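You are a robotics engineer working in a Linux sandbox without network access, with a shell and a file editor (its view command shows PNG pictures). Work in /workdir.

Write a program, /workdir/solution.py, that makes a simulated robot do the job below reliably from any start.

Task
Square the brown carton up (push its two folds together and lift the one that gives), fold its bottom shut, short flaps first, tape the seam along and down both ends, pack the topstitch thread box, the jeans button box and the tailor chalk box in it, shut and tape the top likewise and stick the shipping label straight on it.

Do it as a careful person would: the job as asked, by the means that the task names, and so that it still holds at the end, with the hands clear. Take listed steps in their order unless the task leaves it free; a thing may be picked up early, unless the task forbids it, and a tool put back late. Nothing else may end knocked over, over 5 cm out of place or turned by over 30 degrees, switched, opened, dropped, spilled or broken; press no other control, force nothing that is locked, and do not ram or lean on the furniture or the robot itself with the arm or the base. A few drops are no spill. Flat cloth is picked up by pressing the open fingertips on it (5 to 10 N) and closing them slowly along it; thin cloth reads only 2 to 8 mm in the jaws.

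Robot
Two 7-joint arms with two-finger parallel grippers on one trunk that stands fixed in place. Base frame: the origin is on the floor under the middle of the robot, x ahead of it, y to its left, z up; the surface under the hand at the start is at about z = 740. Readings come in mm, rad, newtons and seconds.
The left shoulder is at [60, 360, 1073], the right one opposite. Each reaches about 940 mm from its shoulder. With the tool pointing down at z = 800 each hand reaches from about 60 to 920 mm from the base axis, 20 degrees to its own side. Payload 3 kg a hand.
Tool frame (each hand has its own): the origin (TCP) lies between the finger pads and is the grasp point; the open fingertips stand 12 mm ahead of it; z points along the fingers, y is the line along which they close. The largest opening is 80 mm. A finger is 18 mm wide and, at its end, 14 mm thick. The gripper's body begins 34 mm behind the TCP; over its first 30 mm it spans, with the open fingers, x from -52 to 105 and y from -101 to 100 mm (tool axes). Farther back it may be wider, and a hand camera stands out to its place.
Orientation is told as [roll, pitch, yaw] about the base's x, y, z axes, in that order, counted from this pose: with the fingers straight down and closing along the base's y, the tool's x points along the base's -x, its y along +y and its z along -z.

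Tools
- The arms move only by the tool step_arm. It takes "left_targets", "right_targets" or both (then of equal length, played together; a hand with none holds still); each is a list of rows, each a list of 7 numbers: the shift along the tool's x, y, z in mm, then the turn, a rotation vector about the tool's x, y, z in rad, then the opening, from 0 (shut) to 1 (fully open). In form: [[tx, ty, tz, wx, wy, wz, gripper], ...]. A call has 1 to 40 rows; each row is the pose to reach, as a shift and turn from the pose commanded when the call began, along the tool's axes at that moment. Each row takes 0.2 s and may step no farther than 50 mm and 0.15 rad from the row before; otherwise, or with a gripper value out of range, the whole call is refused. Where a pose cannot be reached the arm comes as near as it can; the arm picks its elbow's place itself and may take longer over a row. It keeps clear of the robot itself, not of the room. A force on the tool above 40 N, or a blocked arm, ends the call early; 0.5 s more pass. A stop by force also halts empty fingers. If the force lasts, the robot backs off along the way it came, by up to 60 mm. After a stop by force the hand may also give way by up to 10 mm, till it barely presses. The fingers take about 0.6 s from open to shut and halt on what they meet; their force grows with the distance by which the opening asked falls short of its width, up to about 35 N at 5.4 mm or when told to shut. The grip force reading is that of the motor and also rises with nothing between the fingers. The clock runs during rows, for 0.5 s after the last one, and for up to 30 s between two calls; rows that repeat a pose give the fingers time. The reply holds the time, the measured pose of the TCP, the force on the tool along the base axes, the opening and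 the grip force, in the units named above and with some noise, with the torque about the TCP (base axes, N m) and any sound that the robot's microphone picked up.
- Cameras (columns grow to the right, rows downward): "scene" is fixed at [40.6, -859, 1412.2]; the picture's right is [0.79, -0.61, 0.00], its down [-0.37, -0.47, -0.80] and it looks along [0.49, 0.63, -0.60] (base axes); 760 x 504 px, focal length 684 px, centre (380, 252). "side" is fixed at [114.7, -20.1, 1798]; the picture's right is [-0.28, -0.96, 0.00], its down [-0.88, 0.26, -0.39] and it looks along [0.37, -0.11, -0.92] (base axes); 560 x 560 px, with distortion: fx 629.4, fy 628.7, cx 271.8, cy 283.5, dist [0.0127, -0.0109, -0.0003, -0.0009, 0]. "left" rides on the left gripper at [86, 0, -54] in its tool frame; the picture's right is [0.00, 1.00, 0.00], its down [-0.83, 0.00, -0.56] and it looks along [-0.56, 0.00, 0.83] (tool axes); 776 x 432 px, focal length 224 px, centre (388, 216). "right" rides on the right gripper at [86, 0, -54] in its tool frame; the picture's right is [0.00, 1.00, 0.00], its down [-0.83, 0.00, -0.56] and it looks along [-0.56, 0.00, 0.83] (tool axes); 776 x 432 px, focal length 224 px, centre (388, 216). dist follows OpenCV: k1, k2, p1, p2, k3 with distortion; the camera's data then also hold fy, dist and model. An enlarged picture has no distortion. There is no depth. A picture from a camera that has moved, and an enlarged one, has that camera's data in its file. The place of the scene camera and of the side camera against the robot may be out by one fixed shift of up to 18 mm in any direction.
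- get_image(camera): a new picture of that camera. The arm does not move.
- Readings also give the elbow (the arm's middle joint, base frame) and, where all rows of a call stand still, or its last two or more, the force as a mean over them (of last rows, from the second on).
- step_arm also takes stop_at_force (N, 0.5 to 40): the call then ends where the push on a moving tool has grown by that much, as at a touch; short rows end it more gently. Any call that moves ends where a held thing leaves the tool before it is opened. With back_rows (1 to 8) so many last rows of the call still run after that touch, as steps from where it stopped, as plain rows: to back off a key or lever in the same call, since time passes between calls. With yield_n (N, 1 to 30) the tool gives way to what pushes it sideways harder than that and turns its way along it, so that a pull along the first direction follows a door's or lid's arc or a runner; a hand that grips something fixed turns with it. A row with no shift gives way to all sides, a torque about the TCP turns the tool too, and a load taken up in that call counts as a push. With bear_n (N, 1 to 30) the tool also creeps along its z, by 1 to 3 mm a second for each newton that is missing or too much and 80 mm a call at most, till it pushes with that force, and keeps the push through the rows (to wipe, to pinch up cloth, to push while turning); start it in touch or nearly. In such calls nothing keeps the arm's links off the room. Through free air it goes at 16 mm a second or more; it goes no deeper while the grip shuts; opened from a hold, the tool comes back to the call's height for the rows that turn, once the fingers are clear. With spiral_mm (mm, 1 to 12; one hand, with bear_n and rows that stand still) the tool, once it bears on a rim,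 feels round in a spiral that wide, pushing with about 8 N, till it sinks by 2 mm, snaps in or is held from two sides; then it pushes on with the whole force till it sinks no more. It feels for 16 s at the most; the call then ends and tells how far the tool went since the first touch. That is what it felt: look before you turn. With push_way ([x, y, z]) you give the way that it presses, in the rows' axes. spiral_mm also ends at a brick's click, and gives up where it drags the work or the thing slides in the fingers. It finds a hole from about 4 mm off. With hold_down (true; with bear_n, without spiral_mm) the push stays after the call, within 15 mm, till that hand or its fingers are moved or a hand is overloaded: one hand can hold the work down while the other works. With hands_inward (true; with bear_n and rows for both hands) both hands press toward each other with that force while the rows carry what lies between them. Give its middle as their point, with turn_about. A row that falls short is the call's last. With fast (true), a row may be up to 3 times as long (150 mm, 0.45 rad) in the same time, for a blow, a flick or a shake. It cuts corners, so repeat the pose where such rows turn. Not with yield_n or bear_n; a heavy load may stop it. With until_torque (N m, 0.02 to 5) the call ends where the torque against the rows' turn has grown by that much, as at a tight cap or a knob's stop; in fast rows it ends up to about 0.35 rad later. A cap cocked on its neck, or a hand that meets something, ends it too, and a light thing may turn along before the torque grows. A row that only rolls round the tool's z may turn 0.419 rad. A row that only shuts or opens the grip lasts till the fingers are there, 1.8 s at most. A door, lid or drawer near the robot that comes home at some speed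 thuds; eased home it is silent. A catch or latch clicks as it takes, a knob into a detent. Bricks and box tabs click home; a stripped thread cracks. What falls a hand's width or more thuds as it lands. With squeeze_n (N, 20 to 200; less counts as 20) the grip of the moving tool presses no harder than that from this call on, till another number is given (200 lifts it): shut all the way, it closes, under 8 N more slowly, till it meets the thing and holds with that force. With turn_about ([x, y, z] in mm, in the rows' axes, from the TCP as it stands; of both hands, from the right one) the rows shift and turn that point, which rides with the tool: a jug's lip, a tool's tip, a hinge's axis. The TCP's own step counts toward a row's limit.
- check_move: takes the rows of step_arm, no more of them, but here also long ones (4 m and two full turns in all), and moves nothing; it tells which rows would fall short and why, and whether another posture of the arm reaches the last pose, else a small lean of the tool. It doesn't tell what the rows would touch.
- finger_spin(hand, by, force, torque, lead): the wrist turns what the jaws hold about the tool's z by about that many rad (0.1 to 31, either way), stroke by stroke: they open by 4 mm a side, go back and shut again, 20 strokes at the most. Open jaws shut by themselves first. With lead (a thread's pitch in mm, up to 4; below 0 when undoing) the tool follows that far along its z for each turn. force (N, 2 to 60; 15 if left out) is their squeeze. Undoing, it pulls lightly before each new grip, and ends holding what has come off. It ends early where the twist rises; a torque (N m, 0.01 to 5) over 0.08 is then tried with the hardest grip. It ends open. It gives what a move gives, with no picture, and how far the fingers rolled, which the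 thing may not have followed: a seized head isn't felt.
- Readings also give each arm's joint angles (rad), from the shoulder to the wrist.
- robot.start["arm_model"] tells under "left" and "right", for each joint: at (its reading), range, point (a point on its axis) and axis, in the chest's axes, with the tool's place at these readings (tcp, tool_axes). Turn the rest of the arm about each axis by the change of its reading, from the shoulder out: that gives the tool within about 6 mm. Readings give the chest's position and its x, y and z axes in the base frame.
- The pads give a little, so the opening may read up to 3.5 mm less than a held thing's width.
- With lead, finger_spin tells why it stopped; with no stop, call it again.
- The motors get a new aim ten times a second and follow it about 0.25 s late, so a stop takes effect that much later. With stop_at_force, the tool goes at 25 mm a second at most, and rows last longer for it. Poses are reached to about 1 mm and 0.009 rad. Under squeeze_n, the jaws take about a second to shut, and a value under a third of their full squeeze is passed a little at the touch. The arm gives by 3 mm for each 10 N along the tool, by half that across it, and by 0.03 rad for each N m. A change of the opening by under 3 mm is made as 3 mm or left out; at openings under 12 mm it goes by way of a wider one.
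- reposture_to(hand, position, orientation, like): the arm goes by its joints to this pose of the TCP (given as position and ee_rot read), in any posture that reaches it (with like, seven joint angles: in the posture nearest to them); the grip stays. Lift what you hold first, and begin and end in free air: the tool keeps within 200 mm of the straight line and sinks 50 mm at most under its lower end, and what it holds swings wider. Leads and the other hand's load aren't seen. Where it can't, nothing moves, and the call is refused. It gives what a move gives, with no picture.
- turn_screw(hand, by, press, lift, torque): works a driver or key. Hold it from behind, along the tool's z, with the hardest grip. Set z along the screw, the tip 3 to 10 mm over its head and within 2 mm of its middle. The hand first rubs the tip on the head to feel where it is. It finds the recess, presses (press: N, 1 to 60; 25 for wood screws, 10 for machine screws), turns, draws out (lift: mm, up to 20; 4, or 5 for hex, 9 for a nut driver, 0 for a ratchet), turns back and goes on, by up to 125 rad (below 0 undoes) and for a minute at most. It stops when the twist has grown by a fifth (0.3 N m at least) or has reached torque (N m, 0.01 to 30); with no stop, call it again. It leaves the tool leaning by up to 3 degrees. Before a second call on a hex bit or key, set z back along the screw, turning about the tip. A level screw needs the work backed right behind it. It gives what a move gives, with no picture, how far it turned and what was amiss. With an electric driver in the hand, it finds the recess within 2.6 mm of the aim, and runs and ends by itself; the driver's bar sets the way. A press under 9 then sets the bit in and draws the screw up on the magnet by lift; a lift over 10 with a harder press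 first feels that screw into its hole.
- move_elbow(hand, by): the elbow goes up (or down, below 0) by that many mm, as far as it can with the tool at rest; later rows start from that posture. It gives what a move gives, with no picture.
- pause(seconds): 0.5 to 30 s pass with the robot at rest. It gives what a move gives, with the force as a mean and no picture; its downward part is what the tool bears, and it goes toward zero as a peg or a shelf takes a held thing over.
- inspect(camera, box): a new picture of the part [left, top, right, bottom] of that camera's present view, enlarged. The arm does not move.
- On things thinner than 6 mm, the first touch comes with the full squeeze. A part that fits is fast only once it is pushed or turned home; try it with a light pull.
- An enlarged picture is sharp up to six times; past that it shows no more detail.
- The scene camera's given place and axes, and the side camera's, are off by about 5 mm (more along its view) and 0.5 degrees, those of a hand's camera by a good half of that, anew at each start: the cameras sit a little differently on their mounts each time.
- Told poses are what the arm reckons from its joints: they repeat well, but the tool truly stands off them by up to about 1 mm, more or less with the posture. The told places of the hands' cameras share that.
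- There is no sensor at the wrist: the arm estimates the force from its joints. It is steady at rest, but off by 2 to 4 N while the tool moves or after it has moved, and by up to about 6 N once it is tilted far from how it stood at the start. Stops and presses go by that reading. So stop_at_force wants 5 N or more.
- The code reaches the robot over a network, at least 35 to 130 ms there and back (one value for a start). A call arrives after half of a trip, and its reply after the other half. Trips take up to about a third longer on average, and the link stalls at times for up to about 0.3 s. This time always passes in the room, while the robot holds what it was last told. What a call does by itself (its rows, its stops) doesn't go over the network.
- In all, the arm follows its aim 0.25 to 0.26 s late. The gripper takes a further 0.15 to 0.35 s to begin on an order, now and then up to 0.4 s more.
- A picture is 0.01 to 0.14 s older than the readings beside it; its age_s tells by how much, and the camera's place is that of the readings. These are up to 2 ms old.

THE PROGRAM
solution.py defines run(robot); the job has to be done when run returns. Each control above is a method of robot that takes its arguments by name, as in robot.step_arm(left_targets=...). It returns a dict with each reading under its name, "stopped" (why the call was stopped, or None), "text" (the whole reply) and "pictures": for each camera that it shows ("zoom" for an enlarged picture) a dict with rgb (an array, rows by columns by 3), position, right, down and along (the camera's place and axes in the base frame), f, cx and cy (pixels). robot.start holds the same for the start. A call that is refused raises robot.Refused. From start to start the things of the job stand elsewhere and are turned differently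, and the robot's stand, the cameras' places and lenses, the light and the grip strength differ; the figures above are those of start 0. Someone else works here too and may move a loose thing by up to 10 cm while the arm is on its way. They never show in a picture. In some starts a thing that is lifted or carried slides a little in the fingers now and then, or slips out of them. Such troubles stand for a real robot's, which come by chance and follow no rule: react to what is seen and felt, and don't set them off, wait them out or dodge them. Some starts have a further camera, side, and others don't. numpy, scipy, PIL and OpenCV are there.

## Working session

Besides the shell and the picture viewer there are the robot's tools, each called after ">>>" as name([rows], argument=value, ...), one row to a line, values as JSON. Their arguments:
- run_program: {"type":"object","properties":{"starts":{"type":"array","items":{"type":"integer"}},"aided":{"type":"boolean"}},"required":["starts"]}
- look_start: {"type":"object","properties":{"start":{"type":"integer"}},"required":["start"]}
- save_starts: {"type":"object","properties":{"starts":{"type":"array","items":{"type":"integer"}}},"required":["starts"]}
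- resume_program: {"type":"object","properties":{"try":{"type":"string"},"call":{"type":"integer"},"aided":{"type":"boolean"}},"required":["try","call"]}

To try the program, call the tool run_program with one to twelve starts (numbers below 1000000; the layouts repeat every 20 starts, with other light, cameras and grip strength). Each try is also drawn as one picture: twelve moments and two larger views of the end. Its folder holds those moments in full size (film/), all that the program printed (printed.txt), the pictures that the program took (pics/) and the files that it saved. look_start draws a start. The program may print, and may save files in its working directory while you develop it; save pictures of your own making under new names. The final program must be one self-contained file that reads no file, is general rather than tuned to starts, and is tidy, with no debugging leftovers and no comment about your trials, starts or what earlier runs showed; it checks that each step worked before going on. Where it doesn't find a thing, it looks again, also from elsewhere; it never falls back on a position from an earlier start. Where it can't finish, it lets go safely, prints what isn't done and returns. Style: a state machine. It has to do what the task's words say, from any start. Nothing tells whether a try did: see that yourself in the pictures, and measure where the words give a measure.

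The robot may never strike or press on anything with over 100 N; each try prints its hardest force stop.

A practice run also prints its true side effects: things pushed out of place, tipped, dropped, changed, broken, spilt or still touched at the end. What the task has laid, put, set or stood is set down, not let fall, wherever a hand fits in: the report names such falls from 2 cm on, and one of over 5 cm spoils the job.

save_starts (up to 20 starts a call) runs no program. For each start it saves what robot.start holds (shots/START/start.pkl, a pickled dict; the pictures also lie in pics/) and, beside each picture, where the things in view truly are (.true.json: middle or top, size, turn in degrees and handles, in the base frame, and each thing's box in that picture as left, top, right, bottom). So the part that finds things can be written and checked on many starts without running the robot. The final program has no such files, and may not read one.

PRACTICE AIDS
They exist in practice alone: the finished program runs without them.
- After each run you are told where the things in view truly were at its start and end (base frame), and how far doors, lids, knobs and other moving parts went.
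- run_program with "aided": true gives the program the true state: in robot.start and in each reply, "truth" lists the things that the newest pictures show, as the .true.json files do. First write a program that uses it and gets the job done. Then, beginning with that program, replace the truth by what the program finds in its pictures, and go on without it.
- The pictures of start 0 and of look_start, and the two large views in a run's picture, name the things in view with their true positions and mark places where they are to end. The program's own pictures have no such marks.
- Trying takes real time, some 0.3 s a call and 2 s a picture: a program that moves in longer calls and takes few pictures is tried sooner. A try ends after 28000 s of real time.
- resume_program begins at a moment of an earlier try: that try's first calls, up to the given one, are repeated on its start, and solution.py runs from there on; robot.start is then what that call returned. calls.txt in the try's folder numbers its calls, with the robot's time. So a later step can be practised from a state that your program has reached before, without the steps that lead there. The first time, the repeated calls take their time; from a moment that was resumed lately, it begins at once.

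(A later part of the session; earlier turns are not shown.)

>>> run_program(starts=[160,161,163,164,166,171,173,175,176,178])

```text
start 160: the program ran to its end; ended at 1003 s after 457 calls; force stops 0; side effects: none; picture: runs/107_start160/film.png
truly, at the start (base frame, mm): brown carton middle [402.0, -168.0, 742.0], turned -87.0 degrees; topstitch thread box middle [355.0, 170.0, 757.0], turned 100.0 degrees; brown carton inside top [358.0, -170.0, 818.0], turned -87.0 degrees; jeans button box middle [499.0, 115.0, 755.0], turned -80.0 degrees; tailor chalk box middle [446.0, 3.0, 752.0], turned 171.0 degrees; shipping label middle [582.0, -14.0, 815.0], turned -92.0 degrees; brown carton back top flap middle [498.0, -313.0, 751.0], turned to 0.0 degrees (shut 90.0, open 0.0); brown carton right top flap middle [496.0, -348.0, 744.0], turned to -0.0 degrees (shut 90.0, open 0.0); brown carton back wall middle [409.0, -317.0, 751.0], turned to 178.0 degrees (shut 90.0, open 0.0); brown carton front top flap middle [491.0, -163.0, 742.0], turned to 0.0 degrees (shut 90.0, open 0.0); brown carton right wall middle [411.0, -353.0, 744.0], turned to 2.0 degrees (shut 90.0, open 0.0); label feeder middle [608.0, -15.0, 777.0], turned -92.0 degrees; brown carton left top flap middle [485.0, -128.0, 748.0], turned to 0.0 degrees (shut 90.0, open 0.0); brown carton left wall middle [401.0, -133.0, 748.0], turned to 2.0 degrees (shut 90.0, open 0.0); brown carton back bottom flap middle [321.0, -322.0, 751.0], turned to 0.0 degrees (shut 90.0, open 0.0); brown carton right bottom flap middle [326.0, -357.0, 744.0], turned to -0.0 degrees (shut 90.0, open 0.0)
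truly, at the end (base frame, mm): brown carton middle [508.0, -363.0, 792.0], turned -161.0 degrees; topstitch thread box middle [479.0, -290.0, 760.0], turned -71.0 degrees; jeans button box middle [478.0, -291.0, 792.0], turned 109.0 degrees; tailor chalk box middle [478.0, -292.0, 819.0], turned 109.0 degrees; shipping label middle [500.0, -246.0, 845.0], turned -71.0 degrees; red tape gun middle [523.0, -563.0, 769.0], turned 0.0 degrees; brown carton front top flap middle [495.0, -327.0, 843.0], turned to 90.4 degrees (shut 90.0, open 0.0); brown carton right top flap middle [409.0, -315.0, 834.0], turned to 97.6 degrees (shut 90.0, open 0.0); brown carton right wall middle [374.0, -329.0, 792.0], turned to 87.5 degrees (shut 90.0, open 0.0); brown carton back top flap middle [464.0, -256.0, 843.0], turned to 90.5 degrees (shut 90.0, open 0.0); brown carton left top flap middle [550.0, -269.0, 835.0], turned to 95.7 degrees (shut 90.0, open 0.0); brown carton front bottom flap middle [495.0, -327.0, 742.0], turned to 90.0 degrees (shut 90.0, open 0.0); brown carton left wall middle [585.0, -255.0, 792.0], turned to 87.5 degrees (shut 90.0, open 0.0); brown carton back wall middle [451.0, -220.0, 792.0], turned to 92.5 degrees (shut 90.0, open 0.0)
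truly, parts that move: brown carton back top flap turns from 90 (shut) to 0 (open) degrees: 0 at the start, -74.8 to 90.5 on the way, 90.5 at the end; brown carton right top flap turns from 90 (shut) to 0 (open) degrees: -0 at the start, -0.2 to 165.7 on the way, 97.6 at the end; brown carton back wall turns from 90 (shut) to 0 (open) degrees: 178 at the start, 45.1 to 178 on the way, 92.5 at the end; brown carton front top flap turns from 90 (shut) to 0 (open) degrees: 0 at the start, -74.2 to 90.5 on the way, 90.4 at the end; brown carton right wall turns from 90 (shut) to 0 (open) degrees: 2 at the start, 2 to 134.9 on the way, 87.5 at the end; brown carton left top flap turns from 90 (shut) to 0 (open) degrees: 0 at the start, 0 to 163.3 on the way, 95.7 at the end; brown carton left wall turns from 90 (shut) to 0 (open) degrees: 2 at the start, 2 to 134.9 on the way, 87.5 at the end; brown carton back bottom flap turns from 90 (shut) to 0 (open) degrees: 0 at the start, -2 to 90.5 on the way, 90 at the end
The job is done.

start 161: the program ran to its end; ended at 1173 s after 547 calls; force stops 1, the hardest at 40 N; side effects: none; picture: runs/107_start161/film.png
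truly, at the start (base frame, mm): brown carton middle [440.0, -229.0, 742.0], turned -103.0 degrees; topstitch thread box middle [494.0, 25.0, 757.0], turned -117.0 degrees; brown carton inside top [396.0, -220.0, 818.0], turned -103.0 degrees; jeans button box middle [375.0, -14.0, 755.0], turned -141.0 degrees; tailor chalk box middle [469.0, 181.0, 752.0], turned -109.0 degrees; shipping label middle [612.0, 140.0, 815.0], turned -117.0 degrees; label feeder middle [635.0, 128.0, 777.0], turned -117.0 degrees; brown carton back top flap middle [494.0, -395.0, 751.0], turned to 0.0 degrees (shut 90.0, open 0.0); brown carton back wall middle [407.0, -376.0, 751.0], turned to 178.0 degrees (shut 90.0, open 0.0); brown carton front top flap middle [526.0, -249.0, 742.0], turned to 0.0 degrees (shut 90.0, open 0.0); brown carton left top flap middle [530.0, -214.0, 748.0], turned to 0.0 degrees (shut 90.0, open 0.0); brown carton left wall middle [447.0, -195.0, 748.0], turned to 2.0 degrees (shut 90.0, open 0.0); brown carton right top flap middle [482.0, -428.0, 744.0], turned to -0.0 degrees (shut 90.0, open 0.0); brown carton right wall middle [399.0, -410.0, 744.0], turned to 2.0 degrees (shut 90.0, open 0.0); brown carton back bottom flap middle [320.0, -356.0, 751.0], turned to 0.0 degrees (shut 90.0, open 0.0); brown carton front bottom flap middle [353.0, -210.0, 742.0], turned to 0.0 degrees (shut 90.0, open 0.0)
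truly, at the end (base frame, mm): brown carton middle [506.0, -363.0, 792.0], turned -160.0 degrees; topstitch thread box middle [474.0, -284.0, 760.0], turned 110.0 degrees; brown carton inside top [480.0, -291.0, 748.0], turned -160.0 degrees; jeans button box middle [479.0, -292.0, 792.0], turned 111.0 degrees; tailor chalk box middle [477.0, -292.0, 819.0], turned 110.0 degrees; shipping label middle [498.0, -244.0, 845.0], turned -70.0 degrees; red tape gun middle [545.0, -613.0, 769.0], turned 30.0 degrees; brown carton front top flap middle [493.0, -327.0, 843.0], turned to 90.4 degrees (shut 90.0, open 0.0); brown carton right top flap middle [407.0, -316.0, 835.0], turned to 96.9 degrees (shut 90.0, open 0.0); label feeder middle [635.0, 128.0, 777.0], turned -117.0 degrees; brown carton right wall middle [372.0, -331.0, 792.0], turned to 87.5 degrees (shut 90.0, open 0.0); brown carton left top flap middle [546.0, -268.0, 836.0], turned to 95.2 degrees (shut 90.0, open 0.0)
truly, parts that move: brown carton back top flap turns from 90 (shut) to 0 (open) degrees: 0 at the start, -74.1 to 90.5 on the way, 90.5 at the end; brown carton back wall turns from 90 (shut) to 0 (open) degrees: 178 at the start, 45 to 178 on the way, 92.5 at the end; brown carton front top flap turns from 90 (shut) to 0 (open) degrees: 0 at the start, -73.6 to 90.5 on the way, 90.4 at the end; brown carton left top flap turns from 90 (shut) to 0 (open) degrees: 0 at the start, 0 to 162.2 on the way, 95.2 at the end; brown carton left wall turns from 90 (shut) to 0 (open) degrees: 2 at the start, 2 to 135 on the way, 87.5 at the end; brown carton right top flap turns from 90 (shut) to 0 (open) degrees: -0 at the start, -0.4 to 164.2 on the way, 96.9 at the end; brown carton right wall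 turns from 90 (shut) to 0 (open) degrees: 2 at the start, 2 to 135 on the way, 87.5 at the end; brown carton back bottom flap turns from 90 (shut) to 0 (open) degrees: 0 at the start, -2.1 to 90.5 on the way, 90 at the end
pack: the fingers missed the topstitch thread box
tape: what the hand held slipped out
label: the arm was stopped
The job is done.

start 163: the program ran to its end; ended at 1068 s after 515 calls; force stops 0; side effects: none; picture: runs/107_start163/film.png
truly, at the start (base frame, mm): brown carton middle [480.0, -55.0, 742.0], turned -90.0 degrees; topstitch thread box middle [483.0, 117.0, 757.0], turned -94.0 degrees; brown carton inside top [435.0, -55.0, 818.0], turned -90.0 degrees; jeans button box middle [332.0, 104.0, 755.0], turned -104.0 degrees; tailor chalk box middle [342.0, 305.0, 752.0], turned -58.0 degrees; shipping label middle [645.0, 180.0, 815.0], turned -90.0 degrees; label feeder middle [671.0, 180.0, 777.0], turned -90.0 degrees; carton leaflet middle [864.0, -150.0, 873.0], turned -90.0 degrees; brown carton back top flap middle [569.0, -205.0, 751.0], turned to 0.0 degrees (shut 90.0, open 0.0); brown carton right top flap middle [565.0, -240.0, 744.0], turned to -0.0 degrees (shut 90.0, open 0.0); brown carton front top flap middle [569.0, -55.0, 742.0], turned to 0.0 degrees (shut 90.0, open 0.0); brown carton back wall middle [480.0, -205.0, 751.0], turned to 178.0 degrees (shut 90.0, open 0.0); brown carton left top flap middle [565.0, -20.0, 748.0], turned to 0.0 degrees (shut 90.0, open 0.0); brown carton right wall middle [480.0, -240.0, 744.0], turned to 2.0 degrees (shut 90.0, open 0.0); brown carton left wall middle [480.0, -20.0, 748.0], turned to 2.0 degrees (shut 90.0, open 0.0); brown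 carton back bottom flap middle [391.0, -205.0, 751.0], turned to 0.0 degrees (shut 90.0, open 0.0)
truly, at the end (base frame, mm): brown carton middle [508.0, -348.0, 792.0], turned -160.0 degrees; topstitch thread box middle [478.0, -275.0, 760.0], turned 110.0 degrees; brown carton inside top [481.0, -276.0, 748.0], turned -160.0 degrees; jeans button box middle [479.0, -276.0, 792.0], turned 111.0 degrees; tailor chalk box middle [480.0, -279.0, 819.0], turned 110.0 degrees; shipping label middle [498.0, -230.0, 845.0], turned -70.0 degrees; brown carton front top flap middle [495.0, -312.0, 843.0], turned to 90.4 degrees (shut 90.0, open 0.0); brown carton right top flap middle [408.0, -302.0, 834.0], turned to 97.2 degrees (shut 90.0, open 0.0); red tape gun middle [519.0, -469.0, 769.0], turned 11.0 degrees; brown carton back top flap middle [461.0, -242.0, 843.0], turned to 90.5 degrees (shut 90.0, open 0.0); brown carton left top flap middle [548.0, -253.0, 836.0], turned to 95.2 degrees (shut 90.0, open 0.0); brown carton right wall middle [373.0, -316.0, 792.0], turned to 87.5 degrees (shut 90.0, open 0.0); brown carton front bottom flap middle [495.0, -312.0, 742.0], turned to 90.0 degrees (shut 90.0, open 0.0); brown carton left wall middle [583.0, -238.0, 792.0], turned to 87.5 degrees (shut 90.0, open 0.0); brown carton back wall middle [448.0, -206.0, 792.0], turned to 92.5 degrees (shut 90.0, open 0.0); brown carton left bottom flap middle [548.0, -253.0, 747.0], turned to 92.1 degrees (shut 90.0, open 0.0)
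truly, parts that move: brown carton back top flap turns from 90 (shut) to 0 (open) degrees: 0 at the start, -74.6 to 90.5 on the way, 90.5 at the end; brown carton right top flap turns from 90 (shut) to 0 (open) degrees: -0 at the start, -0 to 165.2 on the way, 97.2 at the end; brown carton front top flap turns from 90 (shut) to 0 (open) degrees: 0 at the start, -73.2 to 90.5 on the way, 90.4 at the end; brown carton back wall turns from 90 (shut) to 0 (open) degrees: 178 at the start, 45 to 178 on the way, 92.5 at the end; brown carton left top flap turns from 90 (shut) to 0 (open) degrees: 0 at the start, 0 to 162.5 on the way, 95.2 at the end; brown carton right wall turns from 90 (shut) to 0 (open) degrees: 2 at the start, 2 to 135 on the way, 87.5 at the end; brown carton left wall turns from 90 (shut) to 0 (open) degrees: 2 at the start, 2 to 135 on the way, 87.5 at the end; brown carton back bottom flap turns from 90 (shut) to 0 (open) degrees: 0 at the start, -2.1 to 90.5 on the way, 90 at the end
pack: the fingers came down on something
tape: what the hand held slipped out
The job is done.

start 164: the program ran to its end; ended at 982 s after 462 calls; force stops 0; side effects: none; picture: runs/107_start164/film.png
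truly, at the start (base frame, mm): brown carton middle [579.0, -286.0, 742.0], turned -61.0 degrees; topstitch thread box middle [588.0, 53.0, 757.0], turned 92.0 degrees; brown carton inside top [540.0, -308.0, 818.0], turned -61.0 degrees; jeans button box middle [459.0, -42.0, 755.0], turned 141.0 degrees; tailor chalk box middle [472.0, 129.0, 752.0], turned -99.0 degrees; shipping label middle [722.0, -48.0, 815.0], turned -63.0 degrees; brown carton left bottom flap middle [488.0, -297.0, 748.0], turned to 0.0 degrees (shut 90.0, open 0.0); brown carton front bottom flap middle [502.0, -329.0, 742.0], turned to 0.1 degrees (shut 90.0, open 0.0); brown carton left wall middle [562.0, -256.0, 748.0], turned to 2.0 degrees (shut 90.0, open 0.0); brown carton left top flap middle [637.0, -214.0, 748.0], turned to 0.0 degrees (shut 90.0, open 0.0); brown carton back bottom flap middle [574.0, -461.0, 751.0], turned to 0.0 degrees (shut 90.0, open 0.0); brown carton front top flap middle [657.0, -243.0, 742.0], turned to 0.0 degrees (shut 90.0, open 0.0); label feeder middle [745.0, -36.0, 777.0], turned -63.0 degrees; brown carton back wall middle [652.0, -418.0, 751.0], turned to 178.0 degrees (shut 90.0, open 0.0); brown carton right bottom flap middle [595.0, -489.0, 744.0], turned to 0.0 degrees (shut 90.0, open 0.0); brown carton back top flap middle [730.0, -374.0, 751.0], turned to -0.1 degrees (shut 90.0, open 0.0)
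truly, at the end (base frame, mm): brown carton middle [509.0, -364.0, 792.0], turned -162.0 degrees; topstitch thread box middle [482.0, -294.0, 760.0], turned -71.0 degrees; jeans button box middle [484.0, -293.0, 792.0], turned -72.0 degrees; tailor chalk box middle [484.0, -293.0, 819.0], turned 108.0 degrees; shipping label middle [500.0, -247.0, 845.0], turned -72.0 degrees; red tape gun middle [624.0, -627.0, 769.0], turned 22.0 degrees; brown carton front top flap middle [497.0, -328.0, 843.0], turned to 90.4 degrees (shut 90.0, open 0.0); brown carton right top flap middle [411.0, -314.0, 834.0], turned to 97.2 degrees (shut 90.0, open 0.0); brown carton left top flap middle [553.0, -271.0, 836.0], turned to 95.0 degrees (shut 90.0, open 0.0)
truly, parts that move: brown carton left bottom flap turns from 90 (shut) to 0 (open) degrees: 0 at the start, 0 to 160.5 on the way, 90.5 at the end; brown carton front bottom flap turns from 90 (shut) to 0 (open) degrees: 0.1 at the start, 0 to 90.4 on the way, 90 at the end; brown carton left wall turns from 90 (shut) to 0 (open) degrees: 2 at the start, 2 to 135 on the way, 87.5 at the end; brown carton left top flap turns from 90 (shut) to 0 (open) degrees: 0 at the start, 0 to 162.2 on the way, 95 at the end; brown carton back bottom flap turns from 90 (shut) to 0 (open) degrees: 0 at the start, -2.1 to 90.5 on the way, 90 at the end; brown carton front top flap turns from 90 (shut) to 0 (open) degrees: 0 at the start, -74 to 90.4 on the way, 90.4 at the end; brown carton back wall turns from 90 (shut) to 0 (open) degrees: 178 at the start, 45 to 178 on the way, 92.5 at the end; brown carton right bottom flap turns from 90 (shut) to 0 (open) degrees: 0 at the start, 0 to 163 on the way, 92.6 at the end
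pack: the fingers missed the topstitch thread box
The job is done.

start 166: the program ran to its end; ended at 980 s after 461 calls; force stops 0; side effects: none; picture: runs/107_start166/film.png
truly, at the start (base frame, mm): brown carton middle [429.0, -121.0, 742.0], turned -84.0 degrees; topstitch thread box middle [499.0, 204.0, 757.0], turned 114.0 degrees; brown carton inside top [384.0, -126.0, 818.0], turned -84.0 degrees; jeans button box middle [325.0, 55.0, 755.0], turned -26.0 degrees; tailor chalk box middle [364.0, 217.0, 752.0], turned 80.0 degrees; shipping label middle [650.0, 109.0, 815.0], turned -86.0 degrees; carton leaflet middle [817.0, -275.0, 873.0], turned -91.0 degrees; brown carton back top flap middle [533.0, -260.0, 751.0], turned to 0.0 degrees (shut 90.0, open 0.0); label feeder middle [676.0, 111.0, 777.0], turned -86.0 degrees; brown carton back wall middle [445.0, -270.0, 751.0], turned to 178.0 degrees (shut 90.0, open 0.0); brown carton front top flap middle [517.0, -111.0, 742.0], turned to 0.0 degrees (shut 90.0, open 0.0); brown carton left top flap middle [509.0, -77.0, 748.0], turned to 0.0 degrees (shut 90.0, open 0.0); red tape gun middle [483.0, -516.0, 769.0], turned -12.0 degrees; brown carton back bottom flap middle [357.0, -279.0, 751.0], turned to 0.0 degrees (shut 90.0, open 0.0); brown carton left wall middle [425.0, -86.0, 748.0], turned to 2.0 degrees (shut 90.0, open 0.0); brown carton front bottom flap middle [340.0, -130.0, 742.0], turned to 0.0 degrees (shut 90.0, open 0.0)
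truly, at the end (base frame, mm): brown carton middle [508.0, -354.0, 792.0], turned -157.0 degrees; topstitch thread box middle [476.0, -283.0, 760.0], turned -67.0 degrees; brown carton inside top [478.0, -283.0, 748.0], turned -157.0 degrees; jeans button box middle [476.0, -284.0, 792.0], turned 113.0 degrees; tailor chalk box middle [475.0, -287.0, 819.0], turned -67.0 degrees; shipping label middle [496.0, -236.0, 845.0], turned -66.0 degrees; brown carton front top flap middle [493.0, -319.0, 843.0], turned to 90.4 degrees (shut 90.0, open 0.0); brown carton right top flap middle [406.0, -312.0, 835.0], turned to 96.7 degrees (shut 90.0, open 0.0); red tape gun middle [483.0, -514.0, 769.0], turned -11.0 degrees; brown carton right wall middle [372.0, -328.0, 792.0], turned to 87.5 degrees (shut 90.0, open 0.0); brown carton back top flap middle [457.0, -250.0, 843.0], turned to 90.5 degrees (shut 90.0, open 0.0); brown carton left top flap middle [544.0, -257.0, 835.0], turned to 95.8 degrees (shut 90.0, open 0.0); brown carton front bottom flap middle [493.0, -319.0, 742.0], turned to 90.0 degrees (shut 90.0, open 0.0); brown carton back wall middle [443.0, -215.0, 792.0], turned to 92.5 degrees (shut 90.0, open 0.0); brown carton left wall middle [578.0, -241.0, 792.0], turned to 87.5 degrees (shut 90.0, open 0.0); brown carton back bottom flap middle [457.0, -250.0, 742.0], turned to 90.0 degrees (shut 90.0, open 0.0)
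truly, parts that move: brown carton back top flap turns from 90 (shut) to 0 (open) degrees: 0 at the start, -74.6 to 90.5 on the way, 90.5 at the end; brown carton back wall turns from 90 (shut) to 0 (open) degrees: 178 at the start, 45 to 178 on the way, 92.5 at the end; brown carton front top flap turns from 90 (shut) to 0 (open) degrees: 0 at the start, -74.9 to 90.5 on the way, 90.4 at the end; brown carton left top flap turns from 90 (shut) to 0 (open) degrees: 0 at the start, 0 to 163.6 on the way, 95.8 at the end; brown carton back bottom flap turns from 90 (shut) to 0 (open) degrees: 0 at the start, -2 to 90.4 on the way, 90 at the end; brown carton left wall turns from 90 (shut) to 0 (open) degrees: 2 at the start, 2 to 135 on the way, 87.5 at the end; brown carton front bottom flap turns from 90 (shut) to 0 (open) degrees: 0 at the start, 0 to 90.5 on the way, 90 at the end; brown carton left bottom flap turns from 90 (shut) to 0 (open) degrees: 0 at the start, 0 to 164.1 on the way, 92.5 at the end
pack: the fingers missed the jeans button box
The job is done.

start 171: the program ran to its end; ended at 1026 s after 475 calls; force stops 0; side effects: none; picture: runs/107_start171/film.png
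truly, at the start (base frame, mm): brown carton middle [439.0, -85.0, 742.0], turned 7.0 degrees; topstitch thread box middle [520.0, 358.0, 757.0], turned 53.0 degrees; brown carton inside top [444.0, -129.0, 818.0], turned 7.0 degrees; jeans button box middle [312.0, 310.0, 755.0], turned -33.0 degrees; tailor chalk box middle [402.0, 216.0, 752.0], turned -90.0 degrees; shipping label middle [605.0, 178.0, 815.0], turned -103.0 degrees; carton leaflet middle [816.0, -162.0, 873.0], turned -92.0 degrees; brown carton back bottom flap middle [598.0, -155.0, 751.0], turned to 0.0 degrees (shut 90.0, open 0.0); brown carton back wall middle [588.0, -67.0, 751.0], turned to 178.0 degrees (shut 90.0, open 0.0); label feeder middle [631.0, 172.0, 777.0], turned -103.0 degrees; brown carton right top flap middle [612.0, 22.0, 744.0], turned to -0.0 degrees (shut 90.0, open 0.0); brown carton back top flap middle [577.0, 21.0, 751.0], turned to 0.0 degrees (shut 90.0, open 0.0); brown carton front bottom flap middle [450.0, -173.0, 742.0], turned to 0.0 degrees (shut 90.0, open 0.0); brown carton left bottom flap middle [414.0, -174.0, 748.0], turned to 0.0 degrees (shut 90.0, open 0.0); brown carton left wall middle [404.0, -89.0, 748.0], turned to 2.0 degrees (shut 90.0, open 0.0); brown carton front top flap middle [428.0, 3.0, 742.0], turned to 0.0 degrees (shut 90.0, open 0.0)
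truly, at the end (base frame, mm): brown carton middle [521.0, -340.0, 792.0], turned -154.0 degrees; topstitch thread box middle [496.0, -292.0, 760.0], turned 117.0 degrees; brown carton inside top [487.0, -271.0, 748.0], turned -154.0 degrees; jeans button box middle [491.0, -279.0, 792.0], turned 116.0 degrees; tailor chalk box middle [490.0, -281.0, 819.0], turned 117.0 degrees; shipping label middle [497.0, -227.0, 845.0], turned -65.0 degrees; brown carton front top flap middle [504.0, -306.0, 843.0], turned to 90.4 degrees (shut 90.0, open 0.0); brown carton right top flap middle [417.0, -303.0, 835.0], turned to 96.5 degrees (shut 90.0, open 0.0); red tape gun middle [531.0, -471.0, 769.0], turned 8.0 degrees; brown carton back top flap middle [465.0, -239.0, 843.0], turned to 90.5 degrees (shut 90.0, open 0.0); brown carton right wall middle [384.0, -321.0, 792.0], turned to 87.6 degrees (shut 90.0, open 0.0); brown carton left top flap middle [551.0, -241.0, 836.0], turned to 95.0 degrees (shut 90.0, open 0.0); brown carton front bottom flap middle [504.0, -306.0, 742.0], turned to 90.0 degrees (shut 90.0, open 0.0); brown carton left wall middle [585.0, -223.0, 792.0], turned to 87.6 degrees (shut 90.0, open 0.0); brown carton back wall middle [448.0, -205.0, 792.0], turned to 92.4 degrees (shut 90.0, open 0.0); brown carton back bottom flap middle [465.0, -239.0, 742.0], turned to 90.0 degrees (shut 90.0, open 0.0)
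truly, parts that move: brown carton back bottom flap turns from 90 (shut) to 0 (open) degrees: 0 at the start, -2.1 to 90.6 on the way, 90 at the end; brown carton back wall turns from 90 (shut) to 0 (open) degrees: 178 at the start, 45.1 to 178 on the way, 92.4 at the end; brown carton right top flap turns from 90 (shut) to 0 (open) degrees: -0 at the start, -0.1 to 164.2 on the way, 96.5 at the end; brown carton back top flap turns from 90 (shut) to 0 (open) degrees: 0 at the start, -74.4 to 90.5 on the way, 90.5 at the end; brown carton front bottom flap turns from 90 (shut) to 0 (open) degrees: 0 at the start, 0 to 90.5 on the way, 90 at the end; brown carton left bottom flap turns from 90 (shut) to 0 (open) degrees: 0 at the start, 0 to 161.1 on the way, 90.8 at the end; brown carton left wall turns from 90 (shut) to 0 (open) degrees: 2 at the start, 2 to 134.9 on the way, 87.6 at the end; brown carton front top flap turns from 90 (shut) to 0 (open) degrees: 0 at the start, -73.6 to 90.5 on the way, 90.4 at the end
pack: what the hand held slipped out
The job is done.

start 173: the program ran to its end; ended at 956 s after 440 calls; force stops 0; side effects: none; picture: runs/107_start173/film.png
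truly, at the start (base frame, mm): brown carton middle [456.0, -199.0, 742.0], turned -86.0 degrees; topstitch thread box middle [449.0, 210.0, 757.0], turned 68.0 degrees; brown carton inside top [411.0, -202.0, 818.0], turned -86.0 degrees; jeans button box middle [384.0, -18.0, 755.0], turned -118.0 degrees; tailor chalk box middle [501.0, 2.0, 752.0], turned -92.0 degrees; shipping label middle [619.0, 83.0, 815.0], turned -72.0 degrees; label feeder middle [644.0, 91.0, 777.0], turned -72.0 degrees; brown carton back wall middle [466.0, -348.0, 751.0], turned to 178.0 degrees (shut 90.0, open 0.0); brown carton back top flap middle [554.0, -343.0, 751.0], turned to 0.0 degrees (shut 90.0, open 0.0); brown carton front top flap middle [545.0, -193.0, 742.0], turned to 0.0 degrees (shut 90.0, open 0.0); brown carton right wall middle [468.0, -384.0, 744.0], turned to 2.0 degrees (shut 90.0, open 0.0); brown carton left wall middle [454.0, -164.0, 748.0], turned to 2.0 degrees (shut 90.0, open 0.0); brown carton right top flap middle [553.0, -378.0, 744.0], turned to -0.0 degrees (shut 90.0, open 0.0); brown carton left top flap middle [538.0, -158.0, 748.0], turned to 0.0 degrees (shut 90.0, open 0.0); brown carton back bottom flap middle [377.0, -354.0, 751.0], turned to 0.0 degrees (shut 90.0, open 0.0); brown carton front bottom flap middle [367.0, -205.0, 742.0], turned to 0.0 degrees (shut 90.0, open 0.0)
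truly, at the end (base frame, mm): brown carton middle [508.0, -359.0, 792.0], turned -159.0 degrees; topstitch thread box middle [479.0, -289.0, 760.0], turned -68.0 degrees; brown carton inside top [479.0, -288.0, 748.0], turned -159.0 degrees; jeans button box middle [484.0, -299.0, 792.0], turned 111.0 degrees; tailor chalk box middle [483.0, -304.0, 819.0], turned 111.0 degrees; shipping label middle [500.0, -242.0, 845.0], turned -69.0 degrees; red tape gun middle [573.0, -548.0, 769.0], turned 17.0 degrees; brown carton front top flap middle [494.0, -324.0, 843.0], turned to 90.4 degrees (shut 90.0, open 0.0); brown carton right top flap middle [407.0, -315.0, 834.0], turned to 97.2 degrees (shut 90.0, open 0.0); brown carton left top flap middle [546.0, -263.0, 836.0], turned to 94.6 degrees (shut 90.0, open 0.0); brown carton back top flap middle [460.0, -254.0, 843.0], turned to 90.5 degrees (shut 90.0, open 0.0); brown carton right wall middle [373.0, -330.0, 792.0], turned to 87.6 degrees (shut 90.0, open 0.0); brown carton front bottom flap middle [494.0, -324.0, 742.0], turned to 90.0 degrees (shut 90.0, open 0.0); brown carton left wall middle [581.0, -248.0, 792.0], turned to 87.6 degrees (shut 90.0, open 0.0); brown carton left bottom flap middle [546.0, -263.0, 747.0], turned to 92.3 degrees (shut 90.0, open 0.0)
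truly, parts that move: brown carton back wall turns from 90 (shut) to 0 (open) degrees: 178 at the start, 45.1 to 178 on the way, 92.4 at the end; brown carton back top flap turns from 90 (shut) to 0 (open) degrees: 0 at the start, -74.8 to 90.5 on the way, 90.5 at the end; brown carton front top flap turns from 90 (shut) to 0 (open) degrees: 0 at the start, -74.2 to 90.5 on the way, 90.4 at the end; brown carton right wall turns from 90 (shut) to 0 (open) degrees: 2 at the start, 2 to 134.9 on the way, 87.6 at the end; brown carton left wall turns from 90 (shut) to 0 (open) degrees: 2 at the start, 2 to 134.9 on the way, 87.6 at the end; brown carton right top flap turns from 90 (shut) to 0 (open) degrees: -0 at the start, -0 to 165.1 on the way, 97.2 at the end; brown carton left top flap turns from 90 (shut) to 0 (open) degrees: 0 at the start, 0 to 161.4 on the way, 94.6 at the end; brown carton back bottom flap turns from 90 (shut) to 0 (open) degrees: 0 at the start, -2.1 to 90.5 on the way, 90 at the end
The job is done.

start 175: the program ran to its end; ended at 945 s after 438 calls; force stops 0; side effects: none; picture: runs/107_start175/film.png
truly, at the start (base frame, mm): brown carton middle [400.0, -143.0, 742.0], turned -80.0 degrees; topstitch thread box middle [429.0, 66.0, 757.0], turned -109.0 degrees; brown carton inside top [356.0, -151.0, 818.0], turned -80.0 degrees; jeans button box middle [625.0, 155.0, 755.0], turned 99.0 degrees; tailor chalk box middle [430.0, 233.0, 752.0], turned -172.0 degrees; shipping label middle [633.0, 4.0, 815.0], turned -61.0 degrees; brown carton back top flap middle [514.0, -275.0, 751.0], turned to 0.0 degrees (shut 90.0, open 0.0); label feeder middle [656.0, 16.0, 777.0], turned -61.0 degrees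; brown carton right top flap middle [516.0, -310.0, 744.0], turned to -0.0 degrees (shut 90.0, open 0.0); brown carton back wall middle [426.0, -291.0, 751.0], turned to 178.0 degrees (shut 90.0, open 0.0); brown carton right wall middle [432.0, -326.0, 744.0], turned to 2.0 degrees (shut 90.0, open 0.0); brown carton front top flap middle [487.0, -128.0, 742.0], turned to 0.0 degrees (shut 90.0, open 0.0); brown carton left top flap middle [477.0, -94.0, 748.0], turned to 0.0 degrees (shut 90.0, open 0.0); brown carton back bottom flap middle [339.0, -306.0, 751.0], turned to 0.0 degrees (shut 90.0, open 0.0); brown carton right bottom flap middle [349.0, -340.0, 744.0], turned to -0.0 degrees (shut 90.0, open 0.0); brown carton left wall middle [394.0, -109.0, 748.0], turned to 2.0 degrees (shut 90.0, open 0.0)
truly, at the end (base frame, mm): brown carton middle [507.0, -358.0, 792.0], turned -159.0 degrees; topstitch thread box middle [478.0, -288.0, 761.0], turned 112.0 degrees; brown carton inside top [479.0, -286.0, 748.0], turned -159.0 degrees; jeans button box middle [476.0, -287.0, 793.0], turned -68.0 degrees; tailor chalk box middle [478.0, -289.0, 820.0], turned 112.0 degrees; shipping label middle [503.0, -237.0, 845.0], turned -69.0 degrees; red tape gun middle [609.0, -599.0, 769.0], turned 14.0 degrees; brown carton front top flap middle [493.0, -322.0, 843.0], turned to 90.4 degrees (shut 90.0, open 0.0); brown carton right top flap middle [406.0, -313.0, 834.0], turned to 98.0 degrees (shut 90.0, open 0.0); brown carton left top flap middle [545.0, -262.0, 836.0], turned to 94.2 degrees (shut 90.0, open 0.0); brown carton back top flap middle [459.0, -252.0, 843.0], turned to 90.5 degrees (shut 90.0, open 0.0); brown carton right wall middle [372.0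, -328.0, 792.0], turned to 87.5 degrees (shut 90.0, open 0.0)
truly, parts that move: brown carton back top flap turns from 90 (shut) to 0 (open) degrees: 0 at the start, -74.7 to 90.5 on the way, 90.5 at the end; brown carton right top flap turns from 90 (shut) to 0 (open) degrees: -0 at the start, -0.3 to 166.1 on the way, 98 at the end; brown carton back wall turns from 90 (shut) to 0 (open) degrees: 178 at the start, 45 to 178 on the way, 92.5 at the end; brown carton right wall turns from 90 (shut) to 0 (open) degrees: 2 at the start, 2 to 135 on the way, 87.5 at the end; brown carton front top flap turns from 90 (shut) to 0 (open) degrees: 0 at the start, -73.8 to 90.4 on the way, 90.4 at the end; brown carton left top flap turns from 90 (shut) to 0 (open) degrees: 0 at the start, 0 to 160.5 on the way, 94.2 at the end; brown carton back bottom flap turns from 90 (shut) to 0 (open) degrees: 0 at the start, -2 to 90.5 on the way, 90 at the end; brown carton right bottom flap turns from 90 (shut) to 0 (open) degrees: -0 at the start, -0 to 161.5 on the way, 92.1 at the end
The job is done.

start 176: the program ran to its end; ended at 974 s after 442 calls; force stops 0; side effects: none; picture: runs/107_start176/film.png
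truly, at the start (base frame, mm): topstitch thread box middle [575.0, 242.0, 757.0], turned 43.0 degrees; brown carton inside top [431.0, -180.0, 818.0], turned -63.0 degrees; jeans button box middle [406.0, 78.0, 755.0], turned -1.0 degrees; tailor chalk box middle [422.0, 252.0, 752.0], turned 95.0 degrees; shipping label middle [710.0, 111.0, 815.0], turned -84.0 degrees; brown carton back top flap middle [617.0, -254.0, 751.0], turned to 0.0 degrees (shut 90.0, open 0.0); brown carton back wall middle [538.0, -294.0, 751.0], turned to 178.0 degrees (shut 90.0, open 0.0); brown carton front top flap middle [550.0, -120.0, 742.0], turned to 0.0 degrees (shut 90.0, open 0.0); brown carton left top flap middle [531.0, -91.0, 748.0], turned to 0.0 degrees (shut 90.0, open 0.0); brown carton left wall middle [455.0, -129.0, 748.0], turned to 2.0 degrees (shut 90.0, open 0.0); brown carton back bottom flap middle [459.0, -334.0, 751.0], turned to 0.0 degrees (shut 90.0, open 0.0); brown carton front bottom flap middle [391.0, -200.0, 742.0], turned to 0.0 degrees (shut 90.0, open 0.0); brown carton left bottom flap middle [379.0, -167.0, 748.0], turned to 0.0 degrees (shut 90.0, open 0.0); label feeder middle [736.0, 114.0, 777.0], turned -84.0 degrees; red tape gun middle [603.0, -482.0, 769.0], turned 21.0 degrees; carton leaflet middle [893.0, -248.0, 873.0], turned -90.0 degrees
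truly, at the end (base frame, mm): brown carton middle [508.0, -361.0, 792.0], turned -160.0 degrees; topstitch thread box middle [478.0, -288.0, 760.0], turned -70.0 degrees; jeans button box middle [477.0, -288.0, 792.0], turned -70.0 degrees; tailor chalk box middle [481.0, -291.0, 819.0], turned -70.0 degrees; shipping label middle [499.0, -247.0, 845.0], turned -70.0 degrees; brown carton front top flap middle [495.0, -325.0, 843.0], turned to 90.4 degrees (shut 90.0, open 0.0); red tape gun middle [604.0, -482.0, 769.0], turned 21.0 degrees; brown carton left top flap middle [549.0, -266.0, 836.0], turned to 94.0 degrees (shut 90.0, open 0.0); brown carton right top flap middle [409.0, -314.0, 834.0], turned to 97.1 degrees (shut 90.0, open 0.0); brown carton back top flap middle [463.0, -255.0, 843.0], turned to 90.5 degrees (shut 90.0, open 0.0); brown carton left wall middle [584.0, -252.0, 792.0], turned to 87.5 degrees (shut 90.0, open 0.0); brown carton right wall middle [374.0, -328.0, 792.0], turned to 87.5 degrees (shut 90.0, open 0.0); brown carton front bottom flap middle [495.0, -325.0, 742.0], turned to 90.0 degrees (shut 90.0, open 0.0); brown carton left bottom flap middle [549.0, -266.0, 747.0], turned to 92.4 degrees (shut 90.0, open 0.0); brown carton back wall middle [450.0, -219.0, 792.0], turned to 92.5 degrees (shut 90.0, open 0.0); brown carton back bottom flap middle [463.0, -255.0, 742.0], turned to 90.0 degrees (shut 90.0, open 0.0)
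truly, parts that move: brown carton back top flap turns from 90 (shut) to 0 (open) degrees: 0 at the start, -74.1 to 90.5 on the way, 90.5 at the end; brown carton back wall turns from 90 (shut) to 0 (open) degrees: 178 at the start, 45 to 178 on the way, 92.5 at the end; brown carton front top flap turns from 90 (shut) to 0 (open) degrees: 0 at the start, -73.7 to 90.4 on the way, 90.4 at the end; brown carton left top flap turns from 90 (shut) to 0 (open) degrees: 0 at the start, 0 to 160.2 on the way, 94 at the end; brown carton left wall turns from 90 (shut) to 0 (open) degrees: 2 at the start, 2 to 135 on the way, 87.5 at the end; brown carton back bottom flap turns from 90 (shut) to 0 (open) degrees: 0 at the start, -2 to 90.5 on the way, 90 at the end; brown carton front bottom flap turns from 90 (shut) to 0 (open) degrees: 0 at the start, 0 to 90.5 on the way, 90 at the end; brown carton left bottom flap turns from 90 (shut) to 0 (open) degrees: 0 at the start, 0 to 163.5 on the way, 92.4 at the end
The job is done.

start 178: the program ran to its end; ended at 966 s after 444 calls; force stops 0; side effects: none; picture: runs/107_start178/film.png
truly, at the start (base frame, mm): brown carton middle [346.0, -50.0, 742.0], turned -87.0 degrees; topstitch thread box middle [487.0, 326.0, 757.0], turned 90.0 degrees; brown carton inside top [301.0, -53.0, 818.0], turned -87.0 degrees; jeans button box middle [377.0, 271.0, 755.0], turned -122.0 degrees; tailor chalk box middle [394.0, 134.0, 752.0], turned 82.0 degrees; shipping label middle [596.0, 195.0, 815.0], turned -79.0 degrees; brown carton left top flap middle [429.0, -11.0, 748.0], turned to 0.0 degrees (shut 90.0, open 0.0); brown carton front top flap middle [435.0, -46.0, 742.0], turned to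 0.0 degrees (shut 90.0, open 0.0); brown carton left wall middle [344.0, -15.0, 748.0], turned to 2.0 degrees (shut 90.0, open 0.0); label feeder middle [621.0, 200.0, 777.0], turned -79.0 degrees; brown carton back top flap middle [442.0, -195.0, 751.0], turned to 0.0 degrees (shut 90.0, open 0.0); brown carton back wall middle [354.0, -200.0, 751.0], turned to 178.0 degrees (shut 90.0, open 0.0); brown carton left bottom flap middle [259.0, -20.0, 748.0], turned to 0.0 degrees (shut 90.0, open 0.0); brown carton front bottom flap middle [257.0, -55.0, 742.0], turned to 0.0 degrees (shut 90.0, open 0.0); brown carton back bottom flap middle [265.0, -205.0, 751.0], turned to 0.0 degrees (shut 90.0, open 0.0); carton leaflet middle [733.0, -147.0, 873.0], turned -94.0 degrees
truly, at the end (base frame, mm): brown carton middle [473.0, -350.0, 792.0], turned -155.0 degrees; topstitch thread box middle [435.0, -282.0, 761.0], turned -65.0 degrees; jeans button box middle [433.0, -282.0, 792.0], turned 116.0 degrees; tailor chalk box middle [433.0, -282.0, 819.0], turned -64.0 degrees; shipping label middle [458.0, -233.0, 845.0], turned -64.0 degrees; brown carton front top flap middle [456.0, -315.0, 843.0], turned to 90.4 degrees (shut 90.0, open 0.0); brown carton right top flap middle [369.0, -312.0, 835.0], turned to 96.6 degrees (shut 90.0, open 0.0); red tape gun middle [516.0, -473.0, 769.0], turned 3.0 degrees; brown carton back top flap middle [417.0, -248.0, 843.0], turned to 90.5 degrees (shut 90.0, open 0.0); brown carton left top flap middle [504.0, -251.0, 835.0], turned to 95.9 degrees (shut 90.0, open 0.0); brown carton right wall middle [336.0, -330.0, 792.0], turned to 87.5 degrees (shut 90.0, open 0.0); brown carton front bottom flap middle [456.0,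 -315.0, 742.0], turned to 90.0 degrees (shut 90.0, open 0.0); brown carton left wall middle [538.0, -234.0, 792.0], turned to 87.5 degrees (shut 90.0, open 0.0); brown carton back wall middle [401.0, -214.0, 792.0], turned to 92.5 degrees (shut 90.0, open 0.0); brown carton left bottom flap middle [504.0, -251.0, 747.0], turned to 91.7 degrees (shut 90.0, open 0.0); label feeder middle [621.0, 200.0, 777.0], turned -79.0 degrees
truly, parts that move: brown carton left top flap turns from 90 (shut) to 0 (open) degrees: 0 at the start, 0 to 163.4 on the way, 95.9 at the end; brown carton front top flap turns from 90 (shut) to 0 (open) degrees: 0 at the start, -73.5 to 90.5 on the way, 90.4 at the end; brown carton left wall turns from 90 (shut) to 0 (open) degrees: 2 at the start, 2 to 135 on the way, 87.5 at the end; brown carton back top flap turns from 90 (shut) to 0 (open) degrees: 0 at the start, -74.7 to 90.5 on the way, 90.5 at the end; brown carton back wall turns from 90 (shut) to 0 (open) degrees: 178 at the start, 45 to 178 on the way, 92.5 at the end; brown carton left bottom flap turns from 90 (shut) to 0 (open) degrees: 0 at the start, 0 to 162.4 on the way, 91.7 at the end; brown carton front bottom flap turns from 90 (shut) to 0 (open) degrees: 0 at the start, 0 to 90.5 on the way, 90 at the end; brown carton back bottom flap turns from 90 (shut) to 0 (open) degrees: 0 at the start, -2 to 90.5 on the way, 90 at the end
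The job is done.
```

```bash
cd /workdir && cat dev/proof2.py | head -60 && python3 dev/proof2.py 107 160 161 163 164 166 && cp v/a.png v/p107a.png && python3 dev/proof2.py 107 171 173 175 176 178 && cp v/a.png v/p107b.png
```

```text
# tail views picked by camera pose; last column: final view
import sys,glob,os,json,numpy as np
from PIL import Image,ImageDraw,ImageOps
def pics(d):
    out=[]
    for f in glob.glob(d+'/pics/*_zoom.json'):
        j=json.load(open(f)); out.append((int(os.path.basename(f).split('_')[0]),f[:-4]+'png',np.array(j['position']),np.array(j['along'])))
    return sorted(out,key=lambda t:t[0])
D=[d for d in sorted(glob.glob('/workdir/runs/%s_start*'%sys.argv[1])) if len(sys.argv)<3 or d.split('start')[1] in sys.argv[2].split(',')]
W,H=190,130; im=Image.new('RGB',(W*7,H*len(D)))
for r,d in enumerate(D):
    P=pics(d); ch=[]
    for i in range(2,len(P)-1):
        if P[i-1][0]==P[i-2][0]+1 and all(abs(np.degrees(np.arcsin(-t[3][2]))-39)<6 or abs(np.degrees(np.arcsin(-t[3][2]))-55)<9 for t in P[i:i+2]) and P[i][3][0]>0.05>P[i+1][3][0] and P[i][3][1]>0 and P[i+1][3][1]>0 and P[i+1][0]-P[i][0]<6: ch.append([P[i-1],P[i],P[i+1]])
    pairs=[P[i] for i in range(1,len(P)) if P[i][0]==P[i-1][0]+1]
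    cells=(ch[0] if ch else [None]*3)+(ch[-1] if len(ch)>1 else [None]*3)+[pairs[-1]]
    for c,t in enumerate(cells):
        if t is None: continue
        p=Image.open(t[1]).convert('RGB'); w,h=p.size
        p=p.crop((w*.18,h*.12,w*.82,h*.85)) if c in(0,3,6) else ImageOps.autocontrast(p.crop((w*.28,h*.2,w*.72,h*.8)),cutoff=(1,25),preserve_tone=True)
        p.thumbnail((W,H)); im.paste(p,(c*W,r*H)); ImageDraw.Draw(im).text((c*W+2,r*H+2),(d.split('_')[-1]+' x%d '%len(ch) if c==0 else '')+str(t[0]),fill=(0,255,0))
im.save('/workdir/v/a.png')
```

```bash
cd /workdir && python3 dev/proof2.py 107 160,161,163,164,166 && cp v/a.png v/p107a.png && python3 dev/proof2.py 107 171,173,175,176,178 && cp v/a.png v/p107b.png
```

```text
(no output)
```

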